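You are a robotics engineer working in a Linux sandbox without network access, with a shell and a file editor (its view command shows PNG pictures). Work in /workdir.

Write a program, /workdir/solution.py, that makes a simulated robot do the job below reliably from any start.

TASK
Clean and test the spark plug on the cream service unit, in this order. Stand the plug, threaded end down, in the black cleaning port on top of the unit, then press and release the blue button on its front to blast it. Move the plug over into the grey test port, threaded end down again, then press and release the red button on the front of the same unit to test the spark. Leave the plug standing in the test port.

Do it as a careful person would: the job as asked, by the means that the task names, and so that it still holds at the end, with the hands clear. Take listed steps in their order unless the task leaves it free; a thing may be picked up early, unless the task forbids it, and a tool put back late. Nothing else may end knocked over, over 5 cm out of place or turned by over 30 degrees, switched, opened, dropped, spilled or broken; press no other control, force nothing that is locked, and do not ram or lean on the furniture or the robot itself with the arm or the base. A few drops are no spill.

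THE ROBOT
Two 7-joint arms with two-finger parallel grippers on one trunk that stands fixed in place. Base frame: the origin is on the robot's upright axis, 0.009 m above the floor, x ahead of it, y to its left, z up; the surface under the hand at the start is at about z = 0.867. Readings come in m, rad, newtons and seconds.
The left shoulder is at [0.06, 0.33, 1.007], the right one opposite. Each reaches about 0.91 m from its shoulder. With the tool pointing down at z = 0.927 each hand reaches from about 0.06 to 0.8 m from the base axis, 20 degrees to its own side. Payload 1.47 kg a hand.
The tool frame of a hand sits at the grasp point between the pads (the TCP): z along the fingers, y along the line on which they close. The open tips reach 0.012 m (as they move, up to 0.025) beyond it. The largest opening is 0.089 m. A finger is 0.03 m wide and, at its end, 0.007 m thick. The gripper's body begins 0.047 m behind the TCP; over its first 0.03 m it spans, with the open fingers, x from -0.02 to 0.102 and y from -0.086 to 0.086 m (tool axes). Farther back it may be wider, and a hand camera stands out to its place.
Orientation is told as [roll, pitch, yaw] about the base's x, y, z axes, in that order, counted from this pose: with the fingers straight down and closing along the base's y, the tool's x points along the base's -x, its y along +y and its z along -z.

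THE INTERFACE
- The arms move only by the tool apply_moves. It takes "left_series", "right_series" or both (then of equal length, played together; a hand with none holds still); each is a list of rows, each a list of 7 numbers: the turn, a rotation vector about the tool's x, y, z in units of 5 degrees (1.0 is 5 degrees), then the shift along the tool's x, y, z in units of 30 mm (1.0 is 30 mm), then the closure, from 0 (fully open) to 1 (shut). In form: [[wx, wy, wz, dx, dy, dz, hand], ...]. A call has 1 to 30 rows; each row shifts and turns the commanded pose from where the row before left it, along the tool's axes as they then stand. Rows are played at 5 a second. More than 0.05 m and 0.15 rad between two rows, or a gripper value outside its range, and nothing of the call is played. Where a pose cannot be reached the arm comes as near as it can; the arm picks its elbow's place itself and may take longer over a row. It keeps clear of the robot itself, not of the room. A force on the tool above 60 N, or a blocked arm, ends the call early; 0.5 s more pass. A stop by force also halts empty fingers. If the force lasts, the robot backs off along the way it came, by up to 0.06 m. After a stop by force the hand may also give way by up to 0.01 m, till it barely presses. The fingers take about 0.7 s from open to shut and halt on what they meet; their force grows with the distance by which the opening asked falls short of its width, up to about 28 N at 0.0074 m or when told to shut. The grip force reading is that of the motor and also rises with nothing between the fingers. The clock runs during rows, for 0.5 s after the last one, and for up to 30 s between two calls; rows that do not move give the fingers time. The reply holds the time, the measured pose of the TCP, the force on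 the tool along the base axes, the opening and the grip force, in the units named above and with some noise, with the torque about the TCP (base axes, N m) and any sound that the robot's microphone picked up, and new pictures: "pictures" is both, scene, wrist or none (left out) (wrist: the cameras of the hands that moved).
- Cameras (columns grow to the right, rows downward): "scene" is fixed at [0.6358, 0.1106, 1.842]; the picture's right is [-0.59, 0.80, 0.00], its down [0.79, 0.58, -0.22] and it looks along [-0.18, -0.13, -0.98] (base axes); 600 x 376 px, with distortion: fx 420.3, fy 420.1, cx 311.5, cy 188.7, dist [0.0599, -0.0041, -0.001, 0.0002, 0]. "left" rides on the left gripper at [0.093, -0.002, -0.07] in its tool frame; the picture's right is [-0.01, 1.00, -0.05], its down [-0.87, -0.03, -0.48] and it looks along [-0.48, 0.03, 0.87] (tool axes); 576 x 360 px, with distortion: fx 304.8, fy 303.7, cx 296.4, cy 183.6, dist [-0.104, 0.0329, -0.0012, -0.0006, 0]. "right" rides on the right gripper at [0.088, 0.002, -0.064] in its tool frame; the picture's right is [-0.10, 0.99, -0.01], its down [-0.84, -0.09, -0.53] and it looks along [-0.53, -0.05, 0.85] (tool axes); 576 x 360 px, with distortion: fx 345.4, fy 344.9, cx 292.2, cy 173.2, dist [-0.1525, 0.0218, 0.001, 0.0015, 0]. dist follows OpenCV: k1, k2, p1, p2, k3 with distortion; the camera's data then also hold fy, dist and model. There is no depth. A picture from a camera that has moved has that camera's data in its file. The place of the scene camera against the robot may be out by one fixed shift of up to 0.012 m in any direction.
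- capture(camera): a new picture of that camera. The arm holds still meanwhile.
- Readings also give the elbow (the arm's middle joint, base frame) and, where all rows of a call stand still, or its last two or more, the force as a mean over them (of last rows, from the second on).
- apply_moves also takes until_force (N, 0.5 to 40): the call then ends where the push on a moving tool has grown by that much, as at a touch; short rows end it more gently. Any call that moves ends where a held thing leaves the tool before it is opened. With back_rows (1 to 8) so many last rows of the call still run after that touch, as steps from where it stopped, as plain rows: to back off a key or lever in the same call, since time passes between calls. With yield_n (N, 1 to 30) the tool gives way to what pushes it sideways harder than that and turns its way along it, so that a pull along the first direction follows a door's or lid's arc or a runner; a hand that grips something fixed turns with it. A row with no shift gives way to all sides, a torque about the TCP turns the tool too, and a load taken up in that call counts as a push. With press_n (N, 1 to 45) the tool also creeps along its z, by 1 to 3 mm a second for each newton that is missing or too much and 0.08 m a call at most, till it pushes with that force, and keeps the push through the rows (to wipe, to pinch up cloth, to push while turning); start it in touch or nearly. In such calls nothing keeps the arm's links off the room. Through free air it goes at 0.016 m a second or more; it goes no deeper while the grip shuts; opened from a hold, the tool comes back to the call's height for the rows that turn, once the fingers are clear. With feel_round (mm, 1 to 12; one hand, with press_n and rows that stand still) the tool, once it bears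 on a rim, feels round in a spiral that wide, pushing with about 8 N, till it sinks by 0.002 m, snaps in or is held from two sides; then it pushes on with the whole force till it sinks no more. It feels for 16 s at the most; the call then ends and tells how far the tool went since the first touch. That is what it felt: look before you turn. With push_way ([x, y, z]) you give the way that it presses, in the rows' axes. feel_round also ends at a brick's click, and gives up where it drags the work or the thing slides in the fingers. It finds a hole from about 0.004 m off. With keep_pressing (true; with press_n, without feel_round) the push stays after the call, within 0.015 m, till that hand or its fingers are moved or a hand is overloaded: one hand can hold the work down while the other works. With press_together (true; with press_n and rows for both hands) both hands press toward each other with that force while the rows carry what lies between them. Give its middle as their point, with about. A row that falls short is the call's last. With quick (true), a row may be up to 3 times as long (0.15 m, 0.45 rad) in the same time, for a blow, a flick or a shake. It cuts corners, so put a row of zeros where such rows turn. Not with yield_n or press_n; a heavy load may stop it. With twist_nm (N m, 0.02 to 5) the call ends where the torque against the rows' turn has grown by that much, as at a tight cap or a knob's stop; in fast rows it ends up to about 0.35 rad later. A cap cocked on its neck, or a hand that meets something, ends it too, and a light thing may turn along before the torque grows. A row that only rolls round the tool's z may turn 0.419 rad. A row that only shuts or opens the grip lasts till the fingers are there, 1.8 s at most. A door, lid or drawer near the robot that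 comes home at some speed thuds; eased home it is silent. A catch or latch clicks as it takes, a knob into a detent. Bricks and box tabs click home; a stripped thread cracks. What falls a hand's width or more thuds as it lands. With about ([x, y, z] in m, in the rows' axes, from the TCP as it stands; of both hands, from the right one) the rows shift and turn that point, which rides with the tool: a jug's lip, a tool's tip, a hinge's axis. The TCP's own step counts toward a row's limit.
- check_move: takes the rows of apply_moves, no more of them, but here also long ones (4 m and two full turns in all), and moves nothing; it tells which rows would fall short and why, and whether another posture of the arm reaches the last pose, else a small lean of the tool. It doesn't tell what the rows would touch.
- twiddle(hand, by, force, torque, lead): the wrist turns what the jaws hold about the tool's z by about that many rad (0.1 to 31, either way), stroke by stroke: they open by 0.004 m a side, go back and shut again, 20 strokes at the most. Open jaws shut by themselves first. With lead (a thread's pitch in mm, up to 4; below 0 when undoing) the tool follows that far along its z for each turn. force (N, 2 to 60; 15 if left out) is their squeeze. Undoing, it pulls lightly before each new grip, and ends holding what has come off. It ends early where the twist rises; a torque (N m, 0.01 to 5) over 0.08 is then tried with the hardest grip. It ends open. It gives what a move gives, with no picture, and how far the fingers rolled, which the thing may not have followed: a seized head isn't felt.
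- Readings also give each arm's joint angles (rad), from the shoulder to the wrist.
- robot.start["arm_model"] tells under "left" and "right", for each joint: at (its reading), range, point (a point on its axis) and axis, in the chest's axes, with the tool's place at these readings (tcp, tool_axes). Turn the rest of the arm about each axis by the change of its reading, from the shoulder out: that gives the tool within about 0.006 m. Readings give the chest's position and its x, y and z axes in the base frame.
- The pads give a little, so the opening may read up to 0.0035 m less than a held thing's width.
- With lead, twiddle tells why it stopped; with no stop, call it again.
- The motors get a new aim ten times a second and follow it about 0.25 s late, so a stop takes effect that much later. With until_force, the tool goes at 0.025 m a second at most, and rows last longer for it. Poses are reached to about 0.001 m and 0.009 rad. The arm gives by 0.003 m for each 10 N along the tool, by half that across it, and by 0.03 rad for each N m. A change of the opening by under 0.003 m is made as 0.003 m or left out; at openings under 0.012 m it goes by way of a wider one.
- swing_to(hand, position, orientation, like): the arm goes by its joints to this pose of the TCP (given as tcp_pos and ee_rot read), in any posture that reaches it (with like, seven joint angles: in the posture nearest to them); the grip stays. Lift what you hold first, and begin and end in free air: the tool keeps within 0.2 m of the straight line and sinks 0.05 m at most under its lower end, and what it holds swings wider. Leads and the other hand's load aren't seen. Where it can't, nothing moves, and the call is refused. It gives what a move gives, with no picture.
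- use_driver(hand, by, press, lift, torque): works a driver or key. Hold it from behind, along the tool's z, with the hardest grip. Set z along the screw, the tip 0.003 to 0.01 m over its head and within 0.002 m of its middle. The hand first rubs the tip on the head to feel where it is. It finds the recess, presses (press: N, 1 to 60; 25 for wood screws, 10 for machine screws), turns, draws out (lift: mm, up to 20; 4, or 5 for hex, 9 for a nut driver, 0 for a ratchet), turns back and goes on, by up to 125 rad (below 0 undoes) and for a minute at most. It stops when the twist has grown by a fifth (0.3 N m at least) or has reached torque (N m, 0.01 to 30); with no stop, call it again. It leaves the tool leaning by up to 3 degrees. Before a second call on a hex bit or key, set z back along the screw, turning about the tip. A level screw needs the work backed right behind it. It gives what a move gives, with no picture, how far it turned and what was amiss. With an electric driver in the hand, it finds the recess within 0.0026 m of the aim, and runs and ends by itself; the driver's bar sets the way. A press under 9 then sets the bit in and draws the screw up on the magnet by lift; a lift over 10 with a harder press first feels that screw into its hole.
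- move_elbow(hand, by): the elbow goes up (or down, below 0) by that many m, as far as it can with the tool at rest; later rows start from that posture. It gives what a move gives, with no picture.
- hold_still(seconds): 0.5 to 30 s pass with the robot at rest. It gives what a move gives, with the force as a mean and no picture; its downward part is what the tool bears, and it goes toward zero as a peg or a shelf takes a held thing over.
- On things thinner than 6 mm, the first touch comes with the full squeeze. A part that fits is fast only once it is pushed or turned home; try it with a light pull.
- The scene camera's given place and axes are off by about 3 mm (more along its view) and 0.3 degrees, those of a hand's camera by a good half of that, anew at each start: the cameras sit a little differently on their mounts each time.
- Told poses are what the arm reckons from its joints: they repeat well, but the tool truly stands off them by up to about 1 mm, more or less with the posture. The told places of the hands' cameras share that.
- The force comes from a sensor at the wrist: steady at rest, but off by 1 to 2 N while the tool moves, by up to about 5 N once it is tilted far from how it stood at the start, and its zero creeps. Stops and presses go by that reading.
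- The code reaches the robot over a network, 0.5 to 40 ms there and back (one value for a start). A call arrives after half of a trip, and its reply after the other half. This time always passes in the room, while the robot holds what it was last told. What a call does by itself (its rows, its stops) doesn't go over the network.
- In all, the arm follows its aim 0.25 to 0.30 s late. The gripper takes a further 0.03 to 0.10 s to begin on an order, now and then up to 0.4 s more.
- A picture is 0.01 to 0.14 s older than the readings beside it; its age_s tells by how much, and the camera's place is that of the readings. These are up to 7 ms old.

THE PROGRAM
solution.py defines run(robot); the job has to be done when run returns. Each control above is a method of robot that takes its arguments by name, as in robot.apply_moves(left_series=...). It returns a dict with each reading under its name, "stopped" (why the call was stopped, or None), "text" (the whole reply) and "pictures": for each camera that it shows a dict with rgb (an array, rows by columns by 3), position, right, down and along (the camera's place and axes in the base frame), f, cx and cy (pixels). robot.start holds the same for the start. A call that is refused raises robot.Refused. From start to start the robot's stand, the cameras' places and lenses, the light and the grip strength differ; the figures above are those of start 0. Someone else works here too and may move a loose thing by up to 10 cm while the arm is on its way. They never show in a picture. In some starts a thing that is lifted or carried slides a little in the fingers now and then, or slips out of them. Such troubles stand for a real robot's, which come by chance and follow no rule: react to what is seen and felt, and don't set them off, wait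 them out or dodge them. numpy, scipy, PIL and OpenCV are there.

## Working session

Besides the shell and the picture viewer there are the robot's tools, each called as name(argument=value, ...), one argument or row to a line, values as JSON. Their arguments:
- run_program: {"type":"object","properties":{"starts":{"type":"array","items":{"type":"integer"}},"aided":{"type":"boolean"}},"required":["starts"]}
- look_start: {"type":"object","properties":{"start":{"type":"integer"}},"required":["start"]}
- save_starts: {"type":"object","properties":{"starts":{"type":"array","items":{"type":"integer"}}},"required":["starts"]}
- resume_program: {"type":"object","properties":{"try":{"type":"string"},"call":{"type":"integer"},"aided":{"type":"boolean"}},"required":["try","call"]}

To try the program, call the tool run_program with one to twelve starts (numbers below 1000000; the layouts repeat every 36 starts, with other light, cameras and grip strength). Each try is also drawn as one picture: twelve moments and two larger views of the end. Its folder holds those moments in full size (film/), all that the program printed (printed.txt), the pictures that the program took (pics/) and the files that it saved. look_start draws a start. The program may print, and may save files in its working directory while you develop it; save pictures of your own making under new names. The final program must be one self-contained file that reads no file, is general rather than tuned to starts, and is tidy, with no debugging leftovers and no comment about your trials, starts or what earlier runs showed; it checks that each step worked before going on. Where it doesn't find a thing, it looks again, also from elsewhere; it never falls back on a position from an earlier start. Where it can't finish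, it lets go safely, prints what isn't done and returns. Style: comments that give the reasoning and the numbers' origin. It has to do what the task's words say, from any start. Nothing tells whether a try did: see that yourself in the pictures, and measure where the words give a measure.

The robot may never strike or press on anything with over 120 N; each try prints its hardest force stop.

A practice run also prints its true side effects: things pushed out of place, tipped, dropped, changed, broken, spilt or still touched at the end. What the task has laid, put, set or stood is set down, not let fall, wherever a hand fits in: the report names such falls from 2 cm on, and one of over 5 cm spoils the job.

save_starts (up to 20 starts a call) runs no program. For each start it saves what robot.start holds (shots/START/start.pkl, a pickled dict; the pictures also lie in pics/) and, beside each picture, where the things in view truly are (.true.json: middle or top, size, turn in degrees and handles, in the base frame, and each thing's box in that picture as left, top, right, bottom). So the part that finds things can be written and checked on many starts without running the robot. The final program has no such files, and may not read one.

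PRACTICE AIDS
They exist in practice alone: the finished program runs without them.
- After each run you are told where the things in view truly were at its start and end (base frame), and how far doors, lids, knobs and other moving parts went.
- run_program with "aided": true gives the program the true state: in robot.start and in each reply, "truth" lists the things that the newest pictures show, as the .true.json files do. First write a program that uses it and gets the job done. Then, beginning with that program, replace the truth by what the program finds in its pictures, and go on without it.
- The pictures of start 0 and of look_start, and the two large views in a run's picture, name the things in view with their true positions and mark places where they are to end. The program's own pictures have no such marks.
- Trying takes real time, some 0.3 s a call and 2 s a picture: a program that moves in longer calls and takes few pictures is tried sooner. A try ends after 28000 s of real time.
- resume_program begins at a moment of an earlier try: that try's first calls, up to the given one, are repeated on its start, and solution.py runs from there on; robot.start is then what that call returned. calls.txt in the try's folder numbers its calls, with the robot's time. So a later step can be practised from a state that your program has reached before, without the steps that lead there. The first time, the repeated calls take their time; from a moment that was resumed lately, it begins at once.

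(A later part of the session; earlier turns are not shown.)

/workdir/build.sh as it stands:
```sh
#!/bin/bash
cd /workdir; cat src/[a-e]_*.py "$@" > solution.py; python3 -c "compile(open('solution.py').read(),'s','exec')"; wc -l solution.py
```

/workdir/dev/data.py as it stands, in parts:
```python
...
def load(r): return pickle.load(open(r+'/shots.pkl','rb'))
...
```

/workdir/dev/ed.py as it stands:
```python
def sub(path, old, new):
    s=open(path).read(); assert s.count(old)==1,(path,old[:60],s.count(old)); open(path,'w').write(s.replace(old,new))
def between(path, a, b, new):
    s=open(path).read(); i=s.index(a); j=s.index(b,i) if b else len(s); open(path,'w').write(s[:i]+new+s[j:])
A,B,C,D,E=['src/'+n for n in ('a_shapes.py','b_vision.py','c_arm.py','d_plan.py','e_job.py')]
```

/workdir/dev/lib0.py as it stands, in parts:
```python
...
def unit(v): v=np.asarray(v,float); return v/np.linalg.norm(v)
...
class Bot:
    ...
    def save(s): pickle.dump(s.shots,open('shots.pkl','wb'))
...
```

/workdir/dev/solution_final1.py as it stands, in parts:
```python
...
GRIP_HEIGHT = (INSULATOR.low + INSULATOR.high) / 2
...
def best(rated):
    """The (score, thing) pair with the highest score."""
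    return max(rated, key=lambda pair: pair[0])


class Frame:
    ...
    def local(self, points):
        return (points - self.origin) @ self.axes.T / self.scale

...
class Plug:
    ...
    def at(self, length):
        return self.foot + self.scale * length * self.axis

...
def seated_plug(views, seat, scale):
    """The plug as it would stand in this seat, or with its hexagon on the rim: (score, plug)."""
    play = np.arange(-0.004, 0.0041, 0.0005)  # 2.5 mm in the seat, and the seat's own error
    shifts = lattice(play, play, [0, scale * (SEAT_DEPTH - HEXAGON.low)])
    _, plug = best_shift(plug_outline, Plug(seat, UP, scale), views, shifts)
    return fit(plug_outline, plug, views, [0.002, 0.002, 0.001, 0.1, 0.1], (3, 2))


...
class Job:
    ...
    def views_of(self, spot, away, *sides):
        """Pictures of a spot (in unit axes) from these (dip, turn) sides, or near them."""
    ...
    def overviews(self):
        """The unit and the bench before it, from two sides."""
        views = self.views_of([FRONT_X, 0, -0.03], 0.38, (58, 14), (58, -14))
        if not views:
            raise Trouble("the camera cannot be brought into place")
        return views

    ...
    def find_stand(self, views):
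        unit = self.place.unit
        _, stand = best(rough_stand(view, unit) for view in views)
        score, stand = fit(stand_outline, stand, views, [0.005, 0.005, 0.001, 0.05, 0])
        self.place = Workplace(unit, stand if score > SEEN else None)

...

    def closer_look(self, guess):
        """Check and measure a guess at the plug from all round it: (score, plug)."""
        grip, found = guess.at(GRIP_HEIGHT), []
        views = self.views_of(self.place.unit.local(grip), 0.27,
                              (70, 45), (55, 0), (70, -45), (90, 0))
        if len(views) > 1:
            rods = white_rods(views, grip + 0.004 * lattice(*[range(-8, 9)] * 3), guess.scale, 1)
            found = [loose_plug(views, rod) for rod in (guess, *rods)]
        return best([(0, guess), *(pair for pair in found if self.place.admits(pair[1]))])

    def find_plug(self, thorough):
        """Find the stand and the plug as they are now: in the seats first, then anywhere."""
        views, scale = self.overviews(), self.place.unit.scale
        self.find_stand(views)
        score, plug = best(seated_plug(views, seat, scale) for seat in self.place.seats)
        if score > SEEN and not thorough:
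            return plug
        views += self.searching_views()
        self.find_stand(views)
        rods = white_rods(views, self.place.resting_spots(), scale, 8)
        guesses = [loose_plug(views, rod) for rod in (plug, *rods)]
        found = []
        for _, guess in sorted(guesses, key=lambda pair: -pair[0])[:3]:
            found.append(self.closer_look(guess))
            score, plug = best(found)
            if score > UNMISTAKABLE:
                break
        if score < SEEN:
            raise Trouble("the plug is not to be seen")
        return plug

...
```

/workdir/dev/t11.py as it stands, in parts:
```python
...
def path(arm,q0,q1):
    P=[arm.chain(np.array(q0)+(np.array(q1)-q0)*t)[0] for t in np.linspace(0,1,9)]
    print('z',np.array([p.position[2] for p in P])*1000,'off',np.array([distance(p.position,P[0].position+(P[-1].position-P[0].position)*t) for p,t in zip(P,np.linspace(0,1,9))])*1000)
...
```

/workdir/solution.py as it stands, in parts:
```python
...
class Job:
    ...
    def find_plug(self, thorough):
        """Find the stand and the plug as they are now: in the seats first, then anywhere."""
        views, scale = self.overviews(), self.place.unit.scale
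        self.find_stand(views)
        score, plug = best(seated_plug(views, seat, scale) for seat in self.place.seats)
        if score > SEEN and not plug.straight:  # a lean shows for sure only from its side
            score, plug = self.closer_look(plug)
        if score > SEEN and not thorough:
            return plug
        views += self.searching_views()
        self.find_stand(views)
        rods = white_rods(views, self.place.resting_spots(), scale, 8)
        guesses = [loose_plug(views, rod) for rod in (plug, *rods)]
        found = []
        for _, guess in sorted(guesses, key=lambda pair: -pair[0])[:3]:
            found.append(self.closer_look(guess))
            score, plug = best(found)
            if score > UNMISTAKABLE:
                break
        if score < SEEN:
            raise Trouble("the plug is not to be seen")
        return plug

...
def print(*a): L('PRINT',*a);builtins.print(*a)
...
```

```bash
cd /workdir; python3 - <<'E'
exec(open('dev/ed.py').read())
between(E,'    def closer_look(self, guess):','        if len(views) > 1:','''    def views_round(self, plug):
        return self.views_of(self.place.unit.local(plug.at(GRIP_HEIGHT)), 0.27,
                             (70, 45), (55, 0), (70, -45), (90, 0))

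    def closer_look(self, guess):
        """Check and measure a guess at the plug from all round it: (score, plug)."""
        views, grip, found = self.views_round(guess), guess.at(GRIP_HEIGHT), []
''')
sub(E,'''        views, scale = self.overviews(), self.place.unit.scale
        self.find_stand(views)
        score, plug = best(seated_plug(views, seat, scale) for seat in self.place.seats)
''','''        def in_a_seat(views):
            return best(seated_plug(views, seat, scale) for seat in self.place.seats)

        views, scale = self.overviews(), self.place.unit.scale
        self.find_stand(views)
        score, plug = in_a_seat(views)
''')
sub(E,'''            score, plug = self.closer_look(plug)
''','''            score, plug = in_a_seat(views + self.views_round(plug))
''')
E
./build.sh; diff dev/solution_final1.py solution.py; awk 'length>100' solution.py; python3 -m pyflakes solution.py 2>&1 | head; python3 - <<'E'
import re,ast,collections
s=open('/workdir/solution.py').read();t=ast.parse(s)
names={n.name for n in ast.walk(t) if isinstance(n,(ast.FunctionDef,ast.ClassDef))}|{n.id for n in ast.walk(t) if isinstance(n,ast.Name) and n.id.isupper()}
print('unused',[n for n in names if len(re.findall(r'\b'+n+r'\b',s))<2])
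import glob
used={int(r.split('start')[1]) for r in glob.glob('/workdir/runs/*')}
c=[63,99,91,109,116,135,140,146,156,162,201,239];print([x for x in c if x in used],[x%36 for x in c])
E
```

```text
1464 solution.py
138a139,142
>     @property
>     def straight(self):
>         return self.axis[2] > 0.99  # within half of that lean
> 
150c154
<         return (self.upright and distance(self.foot[:2], seat[:2]) < 0.009
---
>         return (self.straight and distance(self.foot[:2], seat[:2]) < 0.009
529,530c533,547
<     """The plug as it would stand in this seat, or with its hexagon on the rim: (score, plug)."""
<     play = np.arange(-0.004, 0.0041, 0.0005)  # 2.5 mm in the seat, and the seat's own error
---
>     """The plug as it would be in this seat: (score, plug).
> 
>     It may stand on the floor, hang with its hexagon on the rim, or lean against the rim.
>     """
>     def fitted(guesses, shifts):
>         _, guess = best(best_shift(plug_outline, guess, views, shifts) for guess in guesses)
>         return fit(plug_outline, guess, views, [0.002, 0.002, 0.001, 0.03, 0.03], (3, 2))
> 
>     # Leaning, it uses up the thread's play to one side and the hexagon's to the other.
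>     foot_play, rim_play = BORE_RADIUS - THREAD.radius, BORE_RADIUS - HEXAGON.radius
>     leaning = [Plug(seat - foot_play * way, SEAT_DEPTH * UP + (foot_play + rim_play) * way, scale)
>                for way in map(heading, np.radians(range(0, 360, 30)))]
>     error = np.arange(-0.002, 0.0021, 0.001)  # of the seat's own place
>     score, plug = fitted(leaning, lattice(error, error, [0, 0.002]))
>     play = np.arange(-0.004, 0.0041, 0.0005)  # that error and the hexagon's play
532,533c549,550
<     _, plug = best_shift(plug_outline, Plug(seat, UP, scale), views, shifts)
<     return fit(plug_outline, plug, views, [0.002, 0.002, 0.001, 0.1, 0.1], (3, 2))
---
>     # Among so many leans one may fit a little better by chance: it has to do so clearly.
>     return best([fitted([Plug(seat, UP, scale)], shifts), (score - 0.03, plug)])
545,560d561
< def held_plug(view, pose, expected):
<     """The plug between the fingers, where it may have slid or turned: (score, plug)."""
<     closing, pivot = pose.axes[:, 1], expected.nearest(pose.position)
<     # Sideways it cannot slide: what shows there is the error of the camera's place.
<     tried = lattice(np.arange(-0.02, 0.0081, 0.0005), np.arange(-0.003, 0.0031, 0.00025))
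<     found = []
<     for turn in np.radians(range(-30, 31, 2)):
<         plug = expected.along(turned(expected.axis, turn * closing), pivot)
<         shifts = tried @ [plug.axis, closing]
<         # Seen almost end-on, a turn is hard to tell from a slide: it has to show clearly.
<         doubt = 0.06 * (turn != 0) + 0.05 * abs(turn) + 3 * abs(tried[:, 0])
<         score = scores(plug_outline, plug, [view], shifts, 1.5) - doubt
<         found.append((score.max(), plug.moved(shifts[np.argmax(score)])))
<     return best(found)
< 
< 
862,863c863,864
<     for turn, (lean, depth) in product(np.radians((0, 30, -30, 60, -60)),
<                                        ((20, 0.020), (15, 0.020), (15, 0.013), (35, 0.013))):
---
>     holds = ((20, 0.020), (15, 0.020), (15, 0.013), (10, 0.009), (35, 0.013))
>     for turn, (lean, depth) in product(np.radians((0, 30, -30, 60, -60)), holds):
1004,1005c1005,1009
<     def setting(self, arm, held, start, kind):
<         """The pose that sets the held plug down at such a goal, coming from start, or None."""
---
>     def setting(self, arm, held, start, kind, lean=0.0):
>         """The pose that sets the held plug down at such a goal, coming from start, or None.
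> 
>         In a seat it may lean towards the arm by that much, which saves reach.
>         """
1007,1008c1011,1016
<             pose = pose_with(held, goal, heading(arm.bearing(goal.foot)) if goal.upright else -UP)
<             if not goal.upright:  # with a deep grip the fingertips meet the bench first
---
>             if goal.upright:
>                 towards = heading(arm.bearing(goal.foot))
>                 leaning = goal.along(UP - lean * towards, goal.at(HEXAGON.low))
>                 pose = pose_with(held, leaning, towards)
>             else:  # with a deep grip the fingertips meet the bench first
>                 pose = pose_with(held, goal, -UP)
1072c1080
<         self.balked = 0  # how often it would not go into a seat with this grip
---
>         self.insertions = 0  # how often it has been tried at a seat with this grip
1170a1179,1182
>     def views_round(self, plug):
>         return self.views_of(self.place.unit.local(plug.at(GRIP_HEIGHT)), 0.27,
>                              (70, 45), (55, 0), (70, -45), (90, 0))
> 
1173,1175c1185
<         grip, found = guess.at(GRIP_HEIGHT), []
<         views = self.views_of(self.place.unit.local(grip), 0.27,
<                               (70, 45), (55, 0), (70, -45), (90, 0))
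---
>         views, grip, found = self.views_round(guess), guess.at(GRIP_HEIGHT), []
1182a1193,1195
>         def in_a_seat(views):
>             return best(seated_plug(views, seat, scale) for seat in self.place.seats)
> 
1185c1198,1200
<         score, plug = best(seated_plug(views, seat, scale) for seat in self.place.seats)
---
>         score, plug = in_a_seat(views)
>         if score > SEEN and not plug.straight:  # a lean shows for sure only from its side
>             score, plug = in_a_seat(views + self.views_round(plug))
1259c1274
<         self.balked, self.failed_grasps = 0, []
---
>         self.insertions, self.failed_grasps = 0, []
1276,1277c1291,1297
<         for kind in kinds:
<             pose = self.place.setting(self.arm, self.held, self.arm.aim, kind)
---
>         """The first of these goals that is in reach, and the pose for it.
> 
>         A grip never comes out quite as planned. At the end of the arm's reach a lean
>         makes up for that, by some 7 mm; from so small a one the plug rights itself.
>         """
>         for kind, lean in product(kinds, (0, 0.04, 0.08)):
>             pose = self.place.setting(self.arm, self.held, self.arm.aim, kind, lean)
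1302,1307c1322,1324
<         arm, view = self.arm, self.arm.look(hide_fingers=False)
<         score, plug = held_plug(view, arm.pose, arm.pose.carrying(self.held))
<         if score > GLIMPSED:
<             self.held = arm.pose.taking(plug)
<         # A turn between the pads that the camera misses puts the thread ahead or
<         # behind. It has 4.5 mm of play to each side, so steps of 6 mm find the bore.
---
>         self.insertions += 1
>         # A turn between the pads puts the thread ahead or behind, and the camera sees the
>         # held plug too nearly end-on to tell. With 4.5 mm of play, steps of 6 mm find the bore.
1311c1328
<             arm.move(pose.moved(0.85 * LIFT), 0.005)
---
>             self.arm.move(pose.moved(0.85 * LIFT), 0.005)
1316d1332
<             self.balked += 1
1321c1337
<             arm.feel_round(5)
---
>             self.arm.feel_round(5)
1376c1392
<             self.put_down([port, "stand", "bench"] if self.balked < 2 else ["bench"])
---
>             self.put_down([port, "stand", "bench"] if self.insertions < 2 else ["bench"])
python3.13: No module named pyflakes
unused ['run']
[] [27, 27, 19, 1, 8, 27, 32, 2, 12, 18, 21, 23]
```

run_program(
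  starts=[63,99,91,109,116,135,140,146,156,162,201,239],
)

```text
start 63: the program ran to its end; ended at 273 s after 174 calls; force stops 0; side effects: none; picture: runs/028_start63/film.png
truly, at the start (base frame, m): used spark plug middle [0.72, -0.065, 1.006], turned 54.0 degrees; plug cleaning port top [0.902, 0.054, 1.07], turned -85.0 degrees; plug blast button middle [0.79, 0.044, 0.997], slid to -0.0 (shut 0.0, open 0.005); plug test port top [0.914, -0.082, 1.07], turned -85.0 degrees; spark test button middle [0.802, -0.092, 0.993], slid to -0.0 (shut 0.0, open 0.005); socket middle [0.499, 0.309, 0.971], turned -85.0 degrees
truly, at the end (base frame, m): used spark plug middle [0.915, -0.082, 1.113], turned 52.0 degrees; plug cleaning port top [0.902, 0.054, 1.07], turned -85.0 degrees; plug blast button middle [0.79, 0.044, 0.997], slid to -0.0 (shut 0.0, open 0.005); plug test port top [0.914, -0.082, 1.07], turned -85.0 degrees; spark test button middle [0.802, -0.092, 0.993], slid to -0.0 (shut 0.0, open 0.005); spark plug stand middle [0.713, -0.045, 0.975], turned -69.0 degrees; tail light bulb middle [0.743, -0.173, 0.979], turned -93.0 degrees; socket middle [0.499, 0.309, 0.971], turned -85.0 degrees; M8 nut middle [0.534, 0.397, 0.958], turned -85.0 degrees; spanner middle [0.431, 0.599, 0.958], turned -65.0 degrees; fuse middle [0.713, -0.288, 0.957], turned -35.0 degrees; solder reel middle [0.649, 0.523, 0.97], turned -85.0 degrees; black charging clamp middle [0.955, -0.164, 0.989], turned -175.0 degrees
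truly, parts that move: plug blast button slides from 0 (shut) to 5 (open) mm: -0 at the start, -0 to 5.3 on the way, -0 at the end; spark test button slides from 0 (shut) to 5 (open) mm: -0 at the start, -0 to 5.3 on the way, -0 at the end; soldering station switch turns from 0 (shut) to 50 (open) degrees: -0 at the start, -0 to -0 on the way, -0 at the end; soldering heat dial turns from 0 (shut) to 120 (open) degrees: 0 at the start, 0 to 0 on the way, 0 at the end; socket drawer slides from 0 (shut) to 438 (open) mm: 0 at the start, 0 to 0 on the way, 0 at the end
The plug is cleaned and tested, and stands in the test port.

start 99: the program ran to its end; ended at 258 s after 172 calls; force stops 0; side effects: none; picture: runs/028_start99/film.png
truly, at the start (base frame, m): used spark plug middle [0.72, -0.064, 1.006], turned 54.0 degrees; plug cleaning port top [0.902, 0.055, 1.07], turned -85.0 degrees; plug blast button middle [0.79, 0.045, 0.997], slid to -0.0 (shut 0.0, open 0.005); plug test port top [0.914, -0.082, 1.07], turned -85.0 degrees; spark test button middle [0.802, -0.092, 0.993], slid to -0.0 (shut 0.0, open 0.005); socket middle [0.499, 0.31, 0.971], turned -85.0 degrees; M8 nut middle [0.534, 0.397, 0.958], turned -85.0 degrees
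truly, at the end (base frame, m): used spark plug middle [0.914, -0.081, 1.113], turned 49.0 degrees; plug cleaning port top [0.902, 0.055, 1.07], turned -85.0 degrees; plug blast button middle [0.79, 0.045, 0.997], slid to -0.0 (shut 0.0, open 0.005); plug test port top [0.914, -0.082, 1.07], turned -85.0 degrees; spark test button middle [0.802, -0.092, 0.993], slid to -0.0 (shut 0.0, open 0.005); spark plug stand middle [0.713, -0.045, 0.975], turned -69.0 degrees; tail light bulb middle [0.743, -0.172, 0.979], turned -93.0 degrees; socket middle [0.499, 0.31, 0.971], turned -85.0 degrees; M8 nut middle [0.534, 0.397, 0.958], turned -85.0 degrees; spanner middle [0.431, 0.599, 0.958], turned -65.0 degrees; fuse middle [0.713, -0.288, 0.957], turned -35.0 degrees; solder reel middle [0.649, 0.524, 0.97], turned -85.0 degrees
truly, parts that move: plug blast button slides from 0 (shut) to 5 (open) mm: -0 at the start, -0 to 5.3 on the way, -0 at the end; spark test button slides from 0 (shut) to 5 (open) mm: -0 at the start, -0 to 5.3 on the way, -0 at the end; soldering station switch turns from 0 (shut) to 50 (open) degrees: -0 at the start, -0 to -0 on the way, -0 at the end; soldering heat dial turns from 0 (shut) to 120 (open) degrees: 0 at the start, 0 to 0 on the way, 0 at the end; socket drawer slides from 0 (shut) to 438 (open) mm: 0 at the start, 0 to 0 on the way, 0 at the end
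The plug is cleaned and tested, and stands in the test port.

start 91: the program ran to its end; ended at 176 s after 121 calls; force stops 0; side effects: none; picture: runs/028_start91/film.png
truly, at the start (base frame, m): used spark plug middle [0.744, 0.207, 0.996], turned -89.0 degrees; plug cleaning port top [0.932, 0.278, 1.06], turned -93.0 degrees; plug blast button middle [0.82, 0.284, 0.987], slid to -0.0 (shut 0.0, open 0.005); plug test port top [0.924, 0.143, 1.06], turned -93.0 degrees; spark test button middle [0.813, 0.149, 0.983], slid to -0.0 (shut 0.0, open 0.005)
truly, at the end (base frame, m): used spark plug middle [0.924, 0.144, 1.102], turned -94.0 degrees; plug cleaning port top [0.932, 0.278, 1.06], turned -93.0 degrees; plug blast button middle [0.82, 0.284, 0.987], slid to -0.0 (shut 0.0, open 0.005); plug test port top [0.924, 0.143, 1.06], turned -93.0 degrees; spark test button middle [0.813, 0.149, 0.983], slid to -0.0 (shut 0.0, open 0.005); spark plug stand middle [0.741, 0.227, 0.965], turned -80.0 degrees; tail light bulb middle [0.768, 0.038, 0.97], turned -148.0 degrees; soldering iron middle [0.824, 0.6, 0.986], turned -93.0 degrees; socket middle [0.574, 0.583, 0.961], turned -93.0 degrees; soldering iron lead middle [0.93, 0.436, 0.952]; fuse middle [0.712, -0.023, 0.948], turned -34.0 degrees; black charging clamp middle [0.793, -0.032, 0.979], turned -78.0 degrees; soldering iron rest middle [0.823, 0.57, 0.969], turned -93.0 degrees
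truly, parts that move: plug blast button slides from 0 (shut) to 5 (open) mm: -0 at the start, -0 to 5.2 on the way, -0 at the end; spark test button slides from 0 (shut) to 5 (open) mm: -0 at the start, -0 to 5.2 on the way, -0 at the end; soldering station switch turns from 0 (shut) to 50 (open) degrees: -0 at the start, -0 to -0 on the way, -0 at the end; socket drawer slides from 0 (shut) to 432 (open) mm: 0 at the start, 0 to 0 on the way, 0 at the end; soldering heat dial turns from 0 (shut) to 120 (open) degrees: 0 at the start, 0 to 0 on the way, 0 at the end; charger voltage dial turns from 0 (shut) to 60 (open) degrees: 0 at the start, 0 to 0 on the way, 0 at the end
The plug is cleaned and tested, and stands in the test port.

start 109: the program ran to its end; ended at 180 s after 120 calls; force stops 0; side effects: none; picture: runs/028_start109/film.png
truly, at the start (base frame, m): used spark plug middle [0.692, 0.076, 0.982], turned 5.0 degrees; plug cleaning port top [0.891, 0.182, 1.046], turned -84.0 degrees; plug blast button middle [0.782, 0.171, 0.974], slid to -0.0 (shut 0.0, open 0.005); plug test port top [0.905, 0.049, 1.046], turned -84.0 degrees; spark test button middle [0.795, 0.039, 0.97], slid to -0.0 (shut 0.0, open 0.005)
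truly, at the end (base frame, m): used spark plug middle [0.906, 0.049, 1.087], turned 15.0 degrees; plug cleaning port top [0.891, 0.182, 1.046], turned -84.0 degrees; plug blast button middle [0.782, 0.171, 0.974], slid to -0.0 (shut 0.0, open 0.005); plug test port top [0.905, 0.049, 1.046], turned -84.0 degrees; spark test button middle [0.795, 0.039, 0.97], slid to -0.0 (shut 0.0, open 0.005); spark plug stand middle [0.695, 0.099, 0.952], turned -101.0 degrees; soldering iron middle [0.738, 0.48, 0.973], turned -84.0 degrees; soldering iron lead middle [0.868, 0.338, 0.939]; soldering iron rest middle [0.741, 0.451, 0.956], turned -84.0 degrees; fuse middle [0.758, -0.043, 0.935], turned -61.0 degrees; tail light bulb middle [0.707, -0.126, 0.957], turned -126.0 degrees; soldering station switch middle [0.925, 0.405, 0.982], turned to -0.0 degrees (shut 0.0, open 50.0); black charging clamp middle [0.771, -0.13, 0.966], turned -103.0 degrees; M8 nut middle [0.529, 0.512, 0.936], turned -84.0 degrees
truly, parts that move: plug blast button slides from 0 (shut) to 5 (open) mm: -0 at the start, -0 to 5.1 on the way, -0 at the end; spark test button slides from 0 (shut) to 5 (open) mm: -0 at the start, -0 to 5.1 on the way, -0 at the end; soldering station switch turns from 0 (shut) to 50 (open) degrees: -0 at the start, -0 to -0 on the way, -0 at the end; socket drawer slides from 0 (shut) to 427 (open) mm: 0 at the start, 0 to 0 on the way, 0 at the end; soldering heat dial turns from 0 (shut) to 120 (open) degrees: 0 at the start, 0 to 0 on the way, 0 at the end; charger voltage dial turns from 0 (shut) to 60 (open) degrees: 0 at the start, 0 to 0 on the way, 0 at the end
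The plug is cleaned and tested, and stands in the test port.

start 116: the program ran to its end; ended at 256 s after 175 calls; force stops 0; side effects: none; picture: runs/028_start116/film.png
truly, at the start (base frame, m): used spark plug middle [0.72, -0.014, 0.982], turned 31.0 degrees; plug cleaning port top [0.903, 0.075, 1.046], turned -87.0 degrees; plug blast button middle [0.792, 0.069, 0.974], slid to -0.0 (shut 0.0, open 0.005); plug test port top [0.91, -0.059, 1.046], turned -87.0 degrees; spark test button middle [0.799, -0.065, 0.969], slid to -0.0 (shut 0.0, open 0.005); socket middle [0.515, 0.338, 0.948], turned -87.0 degrees
truly, at the end (base frame, m): used spark plug middle [0.91, -0.058, 1.088], turned 24.0 degrees; plug cleaning port top [0.903, 0.075, 1.046], turned -87.0 degrees; plug blast button middle [0.792, 0.069, 0.974], slid to -0.0 (shut 0.0, open 0.005); plug test port top [0.91, -0.059, 1.046], turned -87.0 degrees; spark test button middle [0.799, -0.065, 0.969], slid to -0.0 (shut 0.0, open 0.005); spark plug stand middle [0.714, 0.006, 0.952], turned -72.0 degrees; socket middle [0.515, 0.338, 0.948], turned -87.0 degrees; tail light bulb middle [0.676, -0.237, 0.957], turned -105.0 degrees; fuse middle [0.719, -0.205, 0.935], turned -85.0 degrees; M8 nut middle [0.552, 0.423, 0.936], turned -87.0 degrees; black charging clamp middle [0.753, -0.243, 0.966], turned -83.0 degrees; spanner middle [0.458, 0.624, 0.936], turned -67.0 degrees
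truly, parts that move: plug blast button slides from 0 (shut) to 5 (open) mm: -0 at the start, -0 to 5.2 on the way, -0 at the end; spark test button slides from 0 (shut) to 5 (open) mm: -0 at the start, -0 to 5.2 on the way, -0 at the end; soldering station switch turns from 0 (shut) to 50 (open) degrees: -0 at the start, -0 to -0 on the way, -0 at the end; soldering heat dial turns from 0 (shut) to 120 (open) degrees: 0 at the start, 0 to 0 on the way, 0 at the end; socket drawer slides from 0 (shut) to 430 (open) mm: 0 at the start, 0 to 0 on the way, 0 at the end
Trying again: a move ended early: stopped in row 4 (left hand): the held thing left the tool; the commanded pose is now the measured one.
The plug is cleaned and tested, and stands in the test port.

start 135: the program ran to its end; ended at 413 s after 250 calls; force stops 0; side effects: none; picture: runs/028_start135/film.png
truly, at the start (base frame, m): used spark plug middle [0.72, -0.065, 1.006], turned 54.0 degrees; plug cleaning port top [0.902, 0.054, 1.07], turned -85.0 degrees; plug blast button middle [0.79, 0.044, 0.997], slid to -0.0 (shut 0.0, open 0.005); plug test port top [0.914, -0.082, 1.07], turned -85.0 degrees; spark test button middle [0.802, -0.092, 0.993], slid to -0.0 (shut 0.0, open 0.005); socket middle [0.499, 0.309, 0.971], turned -85.0 degrees
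truly, at the end (base frame, m): used spark plug middle [0.913, -0.081, 1.113], turned -135.0 degrees; plug cleaning port top [0.902, 0.054, 1.07], turned -85.0 degrees; plug blast button middle [0.79, 0.044, 0.997], slid to -0.0 (shut 0.0, open 0.005); plug test port top [0.914, -0.082, 1.07], turned -85.0 degrees; spark test button middle [0.802, -0.092, 0.993], slid to -0.0 (shut 0.0, open 0.005); spark plug stand middle [0.712, -0.043, 0.975], turned -69.0 degrees; tail light bulb middle [0.743, -0.173, 0.979], turned -93.0 degrees; socket middle [0.499, 0.309, 0.971], turned -85.0 degrees; M8 nut middle [0.534, 0.397, 0.958], turned -85.0 degrees; spanner middle [0.431, 0.599, 0.958], turned -65.0 degrees; fuse middle [0.713, -0.288, 0.957], turned -35.0 degrees; solder reel middle [0.649, 0.523, 0.97], turned -85.0 degrees
truly, parts that move: plug blast button slides from 0 (shut) to 5 (open) mm: -0 at the start, -0 to 5.3 on the way, -0 at the end; spark test button slides from 0 (shut) to 5 (open) mm: -0 at the start, -0 to 5.3 on the way, -0 at the end; soldering station switch turns from 0 (shut) to 50 (open) degrees: -0 at the start, -0 to -0 on the way, -0 at the end; soldering heat dial turns from 0 (shut) to 120 (open) degrees: 0 at the start, 0 to 0 on the way, 0 at the end; socket drawer slides from 0 (shut) to 438 (open) mm: 0 at the start, 0 to 0 on the way, 0 at the end; charger voltage dial turns from 0 (shut) to 60 (open) degrees: 0 at the start, 0 to 0 on the way, 0 at the end; battery charger switch turns from 0 (shut) to 50 (open) degrees: -0 at the start, -0 to -0 on the way, -0 at the end
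Trying again: a move ended early: stopped in row 4 (right hand): the held thing left the tool; the commanded pose is now the measured one.
The plug is cleaned and tested, and stands in the test port.

start 140: the program ran to its end; ended at 168 s after 114 calls; force stops 0; side effects: none; picture: runs/028_start140/film.png
truly, at the start (base frame, m): used spark plug middle [0.538, -0.615, 1.017], turned 24.0 degrees; plug cleaning port top [0.745, -0.693, 1.082], turned -136.0 degrees; plug blast button middle [0.666, -0.611, 1.008], slid to -0.0 (shut 0.0, open 0.005); plug test port top [0.646, -0.788, 1.082], turned -136.0 degrees; spark test button middle [0.567, -0.707, 1.003], slid to -0.0 (shut 0.0, open 0.005); tail light bulb middle [0.379, -0.666, 0.99], turned -158.0 degrees; spark plug stand middle [0.548, -0.596, 0.985], turned -119.0 degrees
truly, at the end (base frame, m): used spark plug middle [0.648, -0.789, 1.124], turned 21.0 degrees; plug cleaning port top [0.745, -0.693, 1.082], turned -136.0 degrees; plug blast button middle [0.666, -0.611, 1.008], slid to -0.0 (shut 0.0, open 0.005); plug test port top [0.646, -0.788, 1.082], turned -136.0 degrees; spark test button middle [0.567, -0.707, 1.003], slid to -0.0 (shut 0.0, open 0.005); spark plug stand middle [0.548, -0.596, 0.985], turned -119.0 degrees; tail light bulb middle [0.379, -0.666, 0.99], turned -158.0 degrees; fuse middle [0.365, -0.783, 0.968], turned -169.0 degrees; black charging clamp middle [0.422, -0.84, 1.0], turned -176.0 degrees; soldering iron lead middle [0.839, -0.578, 0.972]
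truly, parts that move: plug blast button slides from 0 (shut) to 5 (open) mm: -0 at the start, -0 to 5.3 on the way, -0 at the end; spark test button slides from 0 (shut) to 5 (open) mm: -0 at the start, -0 to 5.3 on the way, -0 at the end; socket drawer slides from 0 (shut) to 440 (open) mm: 0 at the start, 0 to 0 on the way, 0 at the end; soldering station switch turns from 0 (shut) to 50 (open) degrees: -0 at the start, -0 to -0 on the way, -0 at the end; soldering heat dial turns from 0 (shut) to 120 (open) degrees: 0 at the start, 0 to 0 on the way, 0 at the end; charger voltage dial turns from 0 (shut) to 60 (open) degrees: 0 at the start, 0 to 0 on the way, 0 at the end
The plug is cleaned and tested, and stands in the test port.

start 146: the program ran to its end; ended at 166 s after 118 calls; force stops 0; side effects: none; picture: runs/028_start146/film.png
truly, at the start (base frame, m): used spark plug middle [0.53, 0.09, 0.884], turned 156.0 degrees; plug cleaning port top [0.69, 0.185, 0.941], turned -86.0 degrees; plug blast button middle [0.59, 0.177, 0.876], slid to -0.0 (shut 0.0, open 0.005); plug test port top [0.699, 0.065, 0.941], turned -86.0 degrees; spark test button middle [0.6, 0.057, 0.872], slid to -0.0 (shut 0.0, open 0.005); socket middle [0.337, 0.413, 0.852], turned -86.0 degrees; spark plug stand middle [0.527, 0.108, 0.856], turned -79.0 degrees; M8 nut middle [0.369, 0.49, 0.842], turned 94.0 degrees; soldering iron middle [0.557, 0.457, 0.875], turned -86.0 degrees; soldering iron rest middle [0.559, 0.43, 0.86], turned -86.0 degrees
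truly, at the end (base frame, m): used spark plug middle [0.7, 0.065, 0.978], turned 159.0 degrees; plug cleaning port top [0.69, 0.185, 0.941], turned -86.0 degrees; plug blast button middle [0.59, 0.177, 0.876], slid to -0.0 (shut 0.0, open 0.005); plug test port top [0.699, 0.065, 0.941], turned -86.0 degrees; spark test button middle [0.6, 0.057, 0.872], slid to -0.0 (shut 0.0, open 0.005); spark plug stand middle [0.527, 0.108, 0.856], turned -79.0 degrees; soldering iron lead middle [0.67, 0.331, 0.845]; tail light bulb middle [0.576, -0.019, 0.861], turned -42.0 degrees; soldering station switch middle [0.724, 0.385, 0.883], turned to -0.0 degrees (shut 0.0, open 50.0); M8 nut middle [0.86, 0.219, 1.114], turned -113.0 degrees; M8 nut middle [0.865, 0.188, 1.114], turned -102.0 degrees; M8 nut middle [0.868, 0.158, 1.114], turned -77.0 degrees; fuse middle [0.526, -0.074, 0.841], turned -38.0 degrees; soldering heat dial middle [0.72, 0.441, 0.872], turned to 0.0 degrees (shut 0.0, open 120.0); M8 nut middle [0.889, 0.222, 1.114], turned -106.0 degrees; M8 nut middle [0.897, 0.192, 1.114], turned -109.0 degrees
truly, parts that move: plug blast button slides from 0 (shut) to 5 (open) mm: -0 at the start, -0 to 4.6 on the way, -0 at the end; spark test button slides from 0 (shut) to 5 (open) mm: -0 at the start, -0 to 4.6 on the way, -0 at the end; soldering station switch turns from 0 (shut) to 50 (open) degrees: -0 at the start, -0 to -0 on the way, -0 at the end; soldering heat dial turns from 0 (shut) to 120 (open) degrees: 0 at the start, 0 to 0 on the way, 0 at the end; charger voltage dial turns from 0 (shut) to 60 (open) degrees: 0 at the start, 0 to 0 on the way, 0 at the end
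The plug is cleaned and tested, and stands in the test port.

start 156: the program ran to its end; ended at 176 s after 119 calls; force stops 0; side effects: none; picture: runs/028_start156/film.png
truly, at the start (base frame, m): used spark plug middle [0.592, -0.041, 0.887], turned 169.0 degrees; plug cleaning port top [0.79, 0.009, 0.945], turned -97.0 degrees; plug blast button middle [0.691, 0.021, 0.879], slid to -0.0 (shut 0.0, open 0.005); plug test port top [0.776, -0.111, 0.945], turned -97.0 degrees; spark test button middle [0.677, -0.1, 0.876], slid to -0.0 (shut 0.0, open 0.005); socket middle [0.486, 0.302, 0.856], turned -97.0 degrees; tail light bulb middle [0.511, -0.184, 0.864], turned -55.0 degrees; spark plug stand middle [0.598, -0.023, 0.86], turned -109.0 degrees; M8 nut middle [0.532, 0.372, 0.845], turned -97.0 degrees
truly, at the end (base frame, m): used spark plug middle [0.777, -0.111, 0.982], turned 162.0 degrees; plug cleaning port top [0.79, 0.009, 0.945], turned -97.0 degrees; plug blast button middle [0.691, 0.021, 0.879], slid to -0.0 (shut 0.0, open 0.005); plug test port top [0.776, -0.111, 0.945], turned -97.0 degrees; spark test button middle [0.677, -0.1, 0.876], slid to -0.0 (shut 0.0, open 0.005); tail light bulb middle [0.511, -0.184, 0.864], turned -55.0 degrees; spark plug stand middle [0.598, -0.023, 0.86], turned -109.0 degrees; fuse middle [0.629, -0.19, 0.844], turned -54.0 degrees; socket middle [0.486, 0.302, 0.856], turned -97.0 degrees; M8 nut middle [0.532, 0.372, 0.845], turned -97.0 degrees; spanner middle [0.479, 0.565, 0.845], turned -77.0 degrees; black charging clamp middle [0.647, -0.306, 0.873], turned -90.0 degrees; motorbike battery middle [0.622, -0.389, 0.9], turned -97.0 degrees; socket drawer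 middle [0.472, -0.17, 0.716], slid to 0.0 (shut 0.0, open 0.388); solder reel middle [0.655, 0.461, 0.854], turned -97.0 degrees
truly, parts that move: plug blast button slides from 0 (shut) to 5 (open) mm: -0 at the start, -0 to 4.7 on the way, -0 at the end; spark test button slides from 0 (shut) to 5 (open) mm: -0 at the start, -0 to 4.7 on the way, -0 at the end; socket drawer slides from 0 (shut) to 388 (open) mm: 0 at the start, 0 to 0 on the way, 0 at the end; soldering station switch turns from 0 (shut) to 50 (open) degrees: -0 at the start, -0 to -0 on the way, -0 at the end; soldering heat dial turns from 0 (shut) to 120 (open) degrees: 0 at the start, 0 to 0 on the way, 0 at the end
The plug is cleaned and tested, and stands in the test port.

start 162: the program ran to its end; ended at 165 s after 121 calls; force stops 0; side effects: none; picture: runs/028_start162/film.png
truly, at the start (base frame, m): used spark plug middle [0.54, 0.039, 0.887], turned -127.0 degrees; plug cleaning port top [0.707, 0.145, 0.943], turned -85.0 degrees; plug blast button middle [0.608, 0.137, 0.879], slid to -0.0 (shut 0.0, open 0.005); plug test port top [0.718, 0.026, 0.943], turned -85.0 degrees; spark test button middle [0.619, 0.017, 0.875], slid to -0.0 (shut 0.0, open 0.005); tail light bulb middle [0.527, -0.063, 0.864], turned -89.0 degrees; black charging clamp middle [0.582, -0.097, 0.872], turned -83.0 degrees; fuse middle [0.55, -0.172, 0.844], turned -32.0 degrees; socket middle [0.354, 0.369, 0.855], turned -85.0 degrees; motorbike battery middle [0.623, -0.275, 0.899], turned -85.0 degrees; spark plug stand middle [0.541, 0.057, 0.859], turned -93.0 degrees
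truly, at the end (base frame, m): used spark plug middle [0.716, 0.026, 0.981], turned -120.0 degrees; plug cleaning port top [0.707, 0.145, 0.943], turned -85.0 degrees; plug blast button middle [0.608, 0.137, 0.879], slid to -0.0 (shut 0.0, open 0.005); plug test port top [0.718, 0.026, 0.943], turned -85.0 degrees; spark test button middle [0.619, 0.017, 0.875], slid to -0.0 (shut 0.0, open 0.005); spark plug stand middle [0.541, 0.057, 0.859], turned -93.0 degrees; soldering iron middle [0.572, 0.415, 0.878], turned -85.0 degrees; soldering iron rest middle [0.575, 0.389, 0.863], turned -85.0 degrees; soldering iron lead middle [0.688, 0.269, 0.848]; tail light bulb middle [0.527, -0.063, 0.864], turned -89.0 degrees; M8 nut middle [0.384, 0.446, 0.845], turned 95.0 degrees; soldering station switch middle [0.739, 0.346, 0.886], turned to -0.0 degrees (shut 0.0, open 50.0); black charging clamp middle [0.582, -0.097, 0.872], turned -83.0 degrees; soldering heat dial middle [0.735, 0.401, 0.875], turned to 0.0 degrees (shut 0.0, open 120.0); motorbike battery middle [0.623, -0.275, 0.899], turned -85.0 degrees; M6 nut middle [0.888, 0.301, 1.115], turned -70.0 degrees
truly, parts that move: plug blast button slides from 0 (shut) to 5 (open) mm: -0 at the start, -0 to 4.6 on the way, -0 at the end; spark test button slides from 0 (shut) to 5 (open) mm: -0 at the start, -0 to 4.6 on the way, -0 at the end; soldering station switch turns from 0 (shut) to 50 (open) degrees: -0 at the start, -0 to -0 on the way, -0 at the end; soldering heat dial turns from 0 (shut) to 120 (open) degrees: 0 at the start, 0 to 0 on the way, 0 at the end; socket drawer slides from 0 (shut) to 384 (open) mm: 0 at the start, 0 to 0 on the way, 0 at the end; charger voltage dial turns from 0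 (shut) to 60 (open) degrees: 0 at the start, 0 to 0 on the way, 0 at the end
The plug is cleaned and tested, and stands in the test port.

start 201: the program ran to its end; ended at 169 s after 118 calls; force stops 0; side effects: none; picture: runs/028_start201/film.png
truly, at the start (base frame, m): used spark plug middle [0.587, 0.028, 0.888], turned -17.0 degrees; plug cleaning port top [0.746, 0.106, 0.944], turned -85.0 degrees; plug blast button middle [0.647, 0.098, 0.88], slid to -0.0 (shut 0.0, open 0.005); plug test port top [0.756, -0.014, 0.944], turned -85.0 degrees; spark test button middle [0.657, -0.021, 0.876], slid to -0.0 (shut 0.0, open 0.005); socket middle [0.395, 0.333, 0.857], turned -85.0 degrees; spark plug stand middle [0.583, 0.046, 0.86], turned -77.0 degrees; tail light bulb middle [0.618, -0.111, 0.864], turned -40.0 degrees; fuse middle [0.583, -0.183, 0.845], turned -53.0 degrees; M8 nut middle [0.426, 0.41, 0.846], turned 95.0 degrees; soldering iron middle [0.614, 0.377, 0.879], turned -86.0 degrees; black charging clamp middle [0.66, -0.134, 0.873], turned -72.0 degrees
truly, at the end (base frame, m): used spark plug middle [0.755, -0.013, 0.982], turned -14.0 degrees; plug cleaning port top [0.746, 0.106, 0.944], turned -85.0 degrees; plug blast button middle [0.647, 0.098, 0.88], slid to -0.0 (shut 0.0, open 0.005); plug test port top [0.756, -0.014, 0.944], turned -85.0 degrees; spark test button middle [0.657, -0.021, 0.876], slid to -0.0 (shut 0.0, open 0.005); spark plug stand middle [0.583, 0.046, 0.86], turned -77.0 degrees; soldering iron middle [0.614, 0.377, 0.879], turned -86.0 degrees; soldering iron rest middle [0.616, 0.351, 0.864], turned -85.0 degrees; soldering iron lead middle [0.727, 0.24, 0.849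]; tail light bulb middle [0.618, -0.111, 0.864], turned -40.0 degrees; soldering station switch middle [0.78, 0.306, 0.887], turned to -0.0 degrees (shut 0.0, open 50.0); M8 nut middle [0.916, 0.141, 1.117], turned -113.0 degrees; M8 nut middle [0.426, 0.41, 0.846], turned 95.0 degrees; M8 nut middle [0.921, 0.11, 1.117], turned -102.0 degrees; M8 nut middle [0.924, 0.079, 1.117], turned -77.0 degrees; black charging clamp middle [0.66, -0.134, 0.873], turned -72.0 degrees
truly, parts that move: plug blast button slides from 0 (shut) to 5 (open) mm: -0 at the start, -0 to 4.6 on the way, -0 at the end; spark test button slides from 0 (shut) to 5 (open) mm: -0 at the start, -0 to 4.6 on the way, -0 at the end; soldering station switch turns from 0 (shut) to 50 (open) degrees: -0 at the start, -0 to -0 on the way, -0 at the end; socket drawer slides from 0 (shut) to 384 (open) mm: 0 at the start, 0 to 0 on the way, 0 at the end; soldering heat dial turns from 0 (shut) to 120 (open) degrees: 0 at the start, 0 to 0 on the way, 0 at the end; charger voltage dial turns from 0 (shut) to 60 (open) degrees: 0 at the start, 0 to 0 on the way, 0 at the end
The plug is cleaned and tested, and stands in the test port.

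start 239: the program ran to its end; ended at 170 s after 117 calls; force stops 0; side effects: none; picture: runs/028_start239/film.png
truly, at the start (base frame, m): used spark plug middle [0.546, -0.018, 0.893], turned -25.0 degrees; plug cleaning port top [0.724, 0.074, 0.95], turned -88.0 degrees; plug blast button middle [0.623, 0.07, 0.885], slid to -0.0 (shut 0.0, open 0.005); plug test port top [0.729, -0.047, 0.95], turned -88.0 degrees; spark test button middle [0.628, -0.052, 0.881], slid to -0.0 (shut 0.0, open 0.005); socket middle [0.376, 0.318, 0.862], turned -88.0 degrees; tail light bulb middle [0.499, -0.209, 0.869], turned -48.0 degrees; M8 nut middle [0.411, 0.395, 0.85], turned -88.0 degrees; spark plug stand middle [0.539, 0.0, 0.865], turned -68.0 degrees; soldering iron middle [0.6, 0.354, 0.884], turned -88.0 degrees; fuse middle [0.575, -0.159, 0.85], turned -104.0 degrees; soldering iron rest middle [0.601, 0.327, 0.868], turned -88.0 degrees; black charging clamp middle [0.649, -0.201, 0.878], turned -98.0 degrees
truly, at the end (base frame, m): used spark plug middle [0.728, -0.046, 0.988], turned -20.0 degrees; plug cleaning port top [0.724, 0.074, 0.95], turned -88.0 degrees; plug blast button middle [0.623, 0.07, 0.885], slid to -0.0 (shut 0.0, open 0.005); plug test port top [0.729, -0.047, 0.95], turned -88.0 degrees; spark test button middle [0.628, -0.052, 0.881], slid to -0.0 (shut 0.0, open 0.005); spark plug stand middle [0.539, 0.0, 0.865], turned -68.0 degrees; soldering iron middle [0.6, 0.354, 0.884], turned -88.0 degrees; soldering iron rest middle [0.601, 0.327, 0.868], turned -88.0 degrees; soldering iron lead middle [0.718, 0.211, 0.853]; soldering station switch middle [0.766, 0.276, 0.892], turned to -0.0 degrees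 (shut 0.0, open 50.0); M8 nut middle [0.411, 0.395, 0.85], turned -88.0 degrees; motorbike battery middle [0.62, -0.347, 0.905], turned -88.0 degrees; tail light bulb middle [0.499, -0.209, 0.869], turned -48.0 degrees; soldering heat dial middle [0.764, 0.332, 0.881], turned to 0.0 degrees (shut 0.0, open 120.0); fuse middle [0.575, -0.159, 0.85], turned -104.0 degrees; open parts bin middle [0.927, 0.205, 1.142], turned -88.0 degrees
truly, parts that move: plug blast button slides from 0 (shut) to 5 (open) mm: -0 at the start, -0 to 4.7 on the way, -0 at the end; spark test button slides from 0 (shut) to 5 (open) mm: -0 at the start, -0 to 4.7 on the way, -0 at the end; soldering station switch turns from 0 (shut) to 50 (open) degrees: -0 at the start, -0 to -0 on the way, -0 at the end; soldering heat dial turns from 0 (shut) to 120 (open) degrees: 0 at the start, 0 to 0 on the way, 0 at the end; socket drawer slides from 0 (shut) to 390 (open) mm: 0 at the start, 0 to 0 on the way, 0 at the end; charger voltage dial turns from 0 (shut) to 60 (open) degrees: 0 at the start, 0 to 0 on the way, 0 at the end
The plug is cleaned and tested, and stands in the test port.
```

```bash
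cd /workdir; cp solution.py dev/solution_final2.py; python3 - <<'E'
import glob,json,os,numpy as np
from PIL import Image,ImageDraw
S=[63,99,91,109,116,135,140,146,156,162,201,239]
w,h=320,200
for part in (0,1):
    out=Image.new('RGB',(4*w,6*h))
    for k,s in enumerate(S[6*part:6*part+6]):
        P=sorted(p for p in glob.glob(f'runs/028_start{s}/pics/*.png') if 'scene' not in p)
        J=[json.load(open(p[:-3]+'json')) for p in P]
        pr=[i for i,j in enumerate(J) if abs(j['right'][2])>0.4 and i>4]
        tri=[i for i in pr if i+1 in pr and i-1 in pr]
        print(s,len(tri),end=' | ')
        for c,i in enumerate([tri[0],tri[0]+2,tri[-1],len(P)-1]):
            m=Image.open(P[i]).convert('RGB').resize((w,h),Image.LANCZOS);ImageDraw.Draw(m).text((3,3),f'{s} {os.path.basename(P[i])[:3]}',fill=(255,255,0));out.paste(m,(c*w,k*h))
    out.save(f'/tmp/final{part}.png')
E
```

```text
63 2 | 99 2 | 91 2 | 109 2 | 116 2 | 135 2 | 140 2 | 146 2 | 156 2 | 162 2 | 201 2 | 239 2 | 
```

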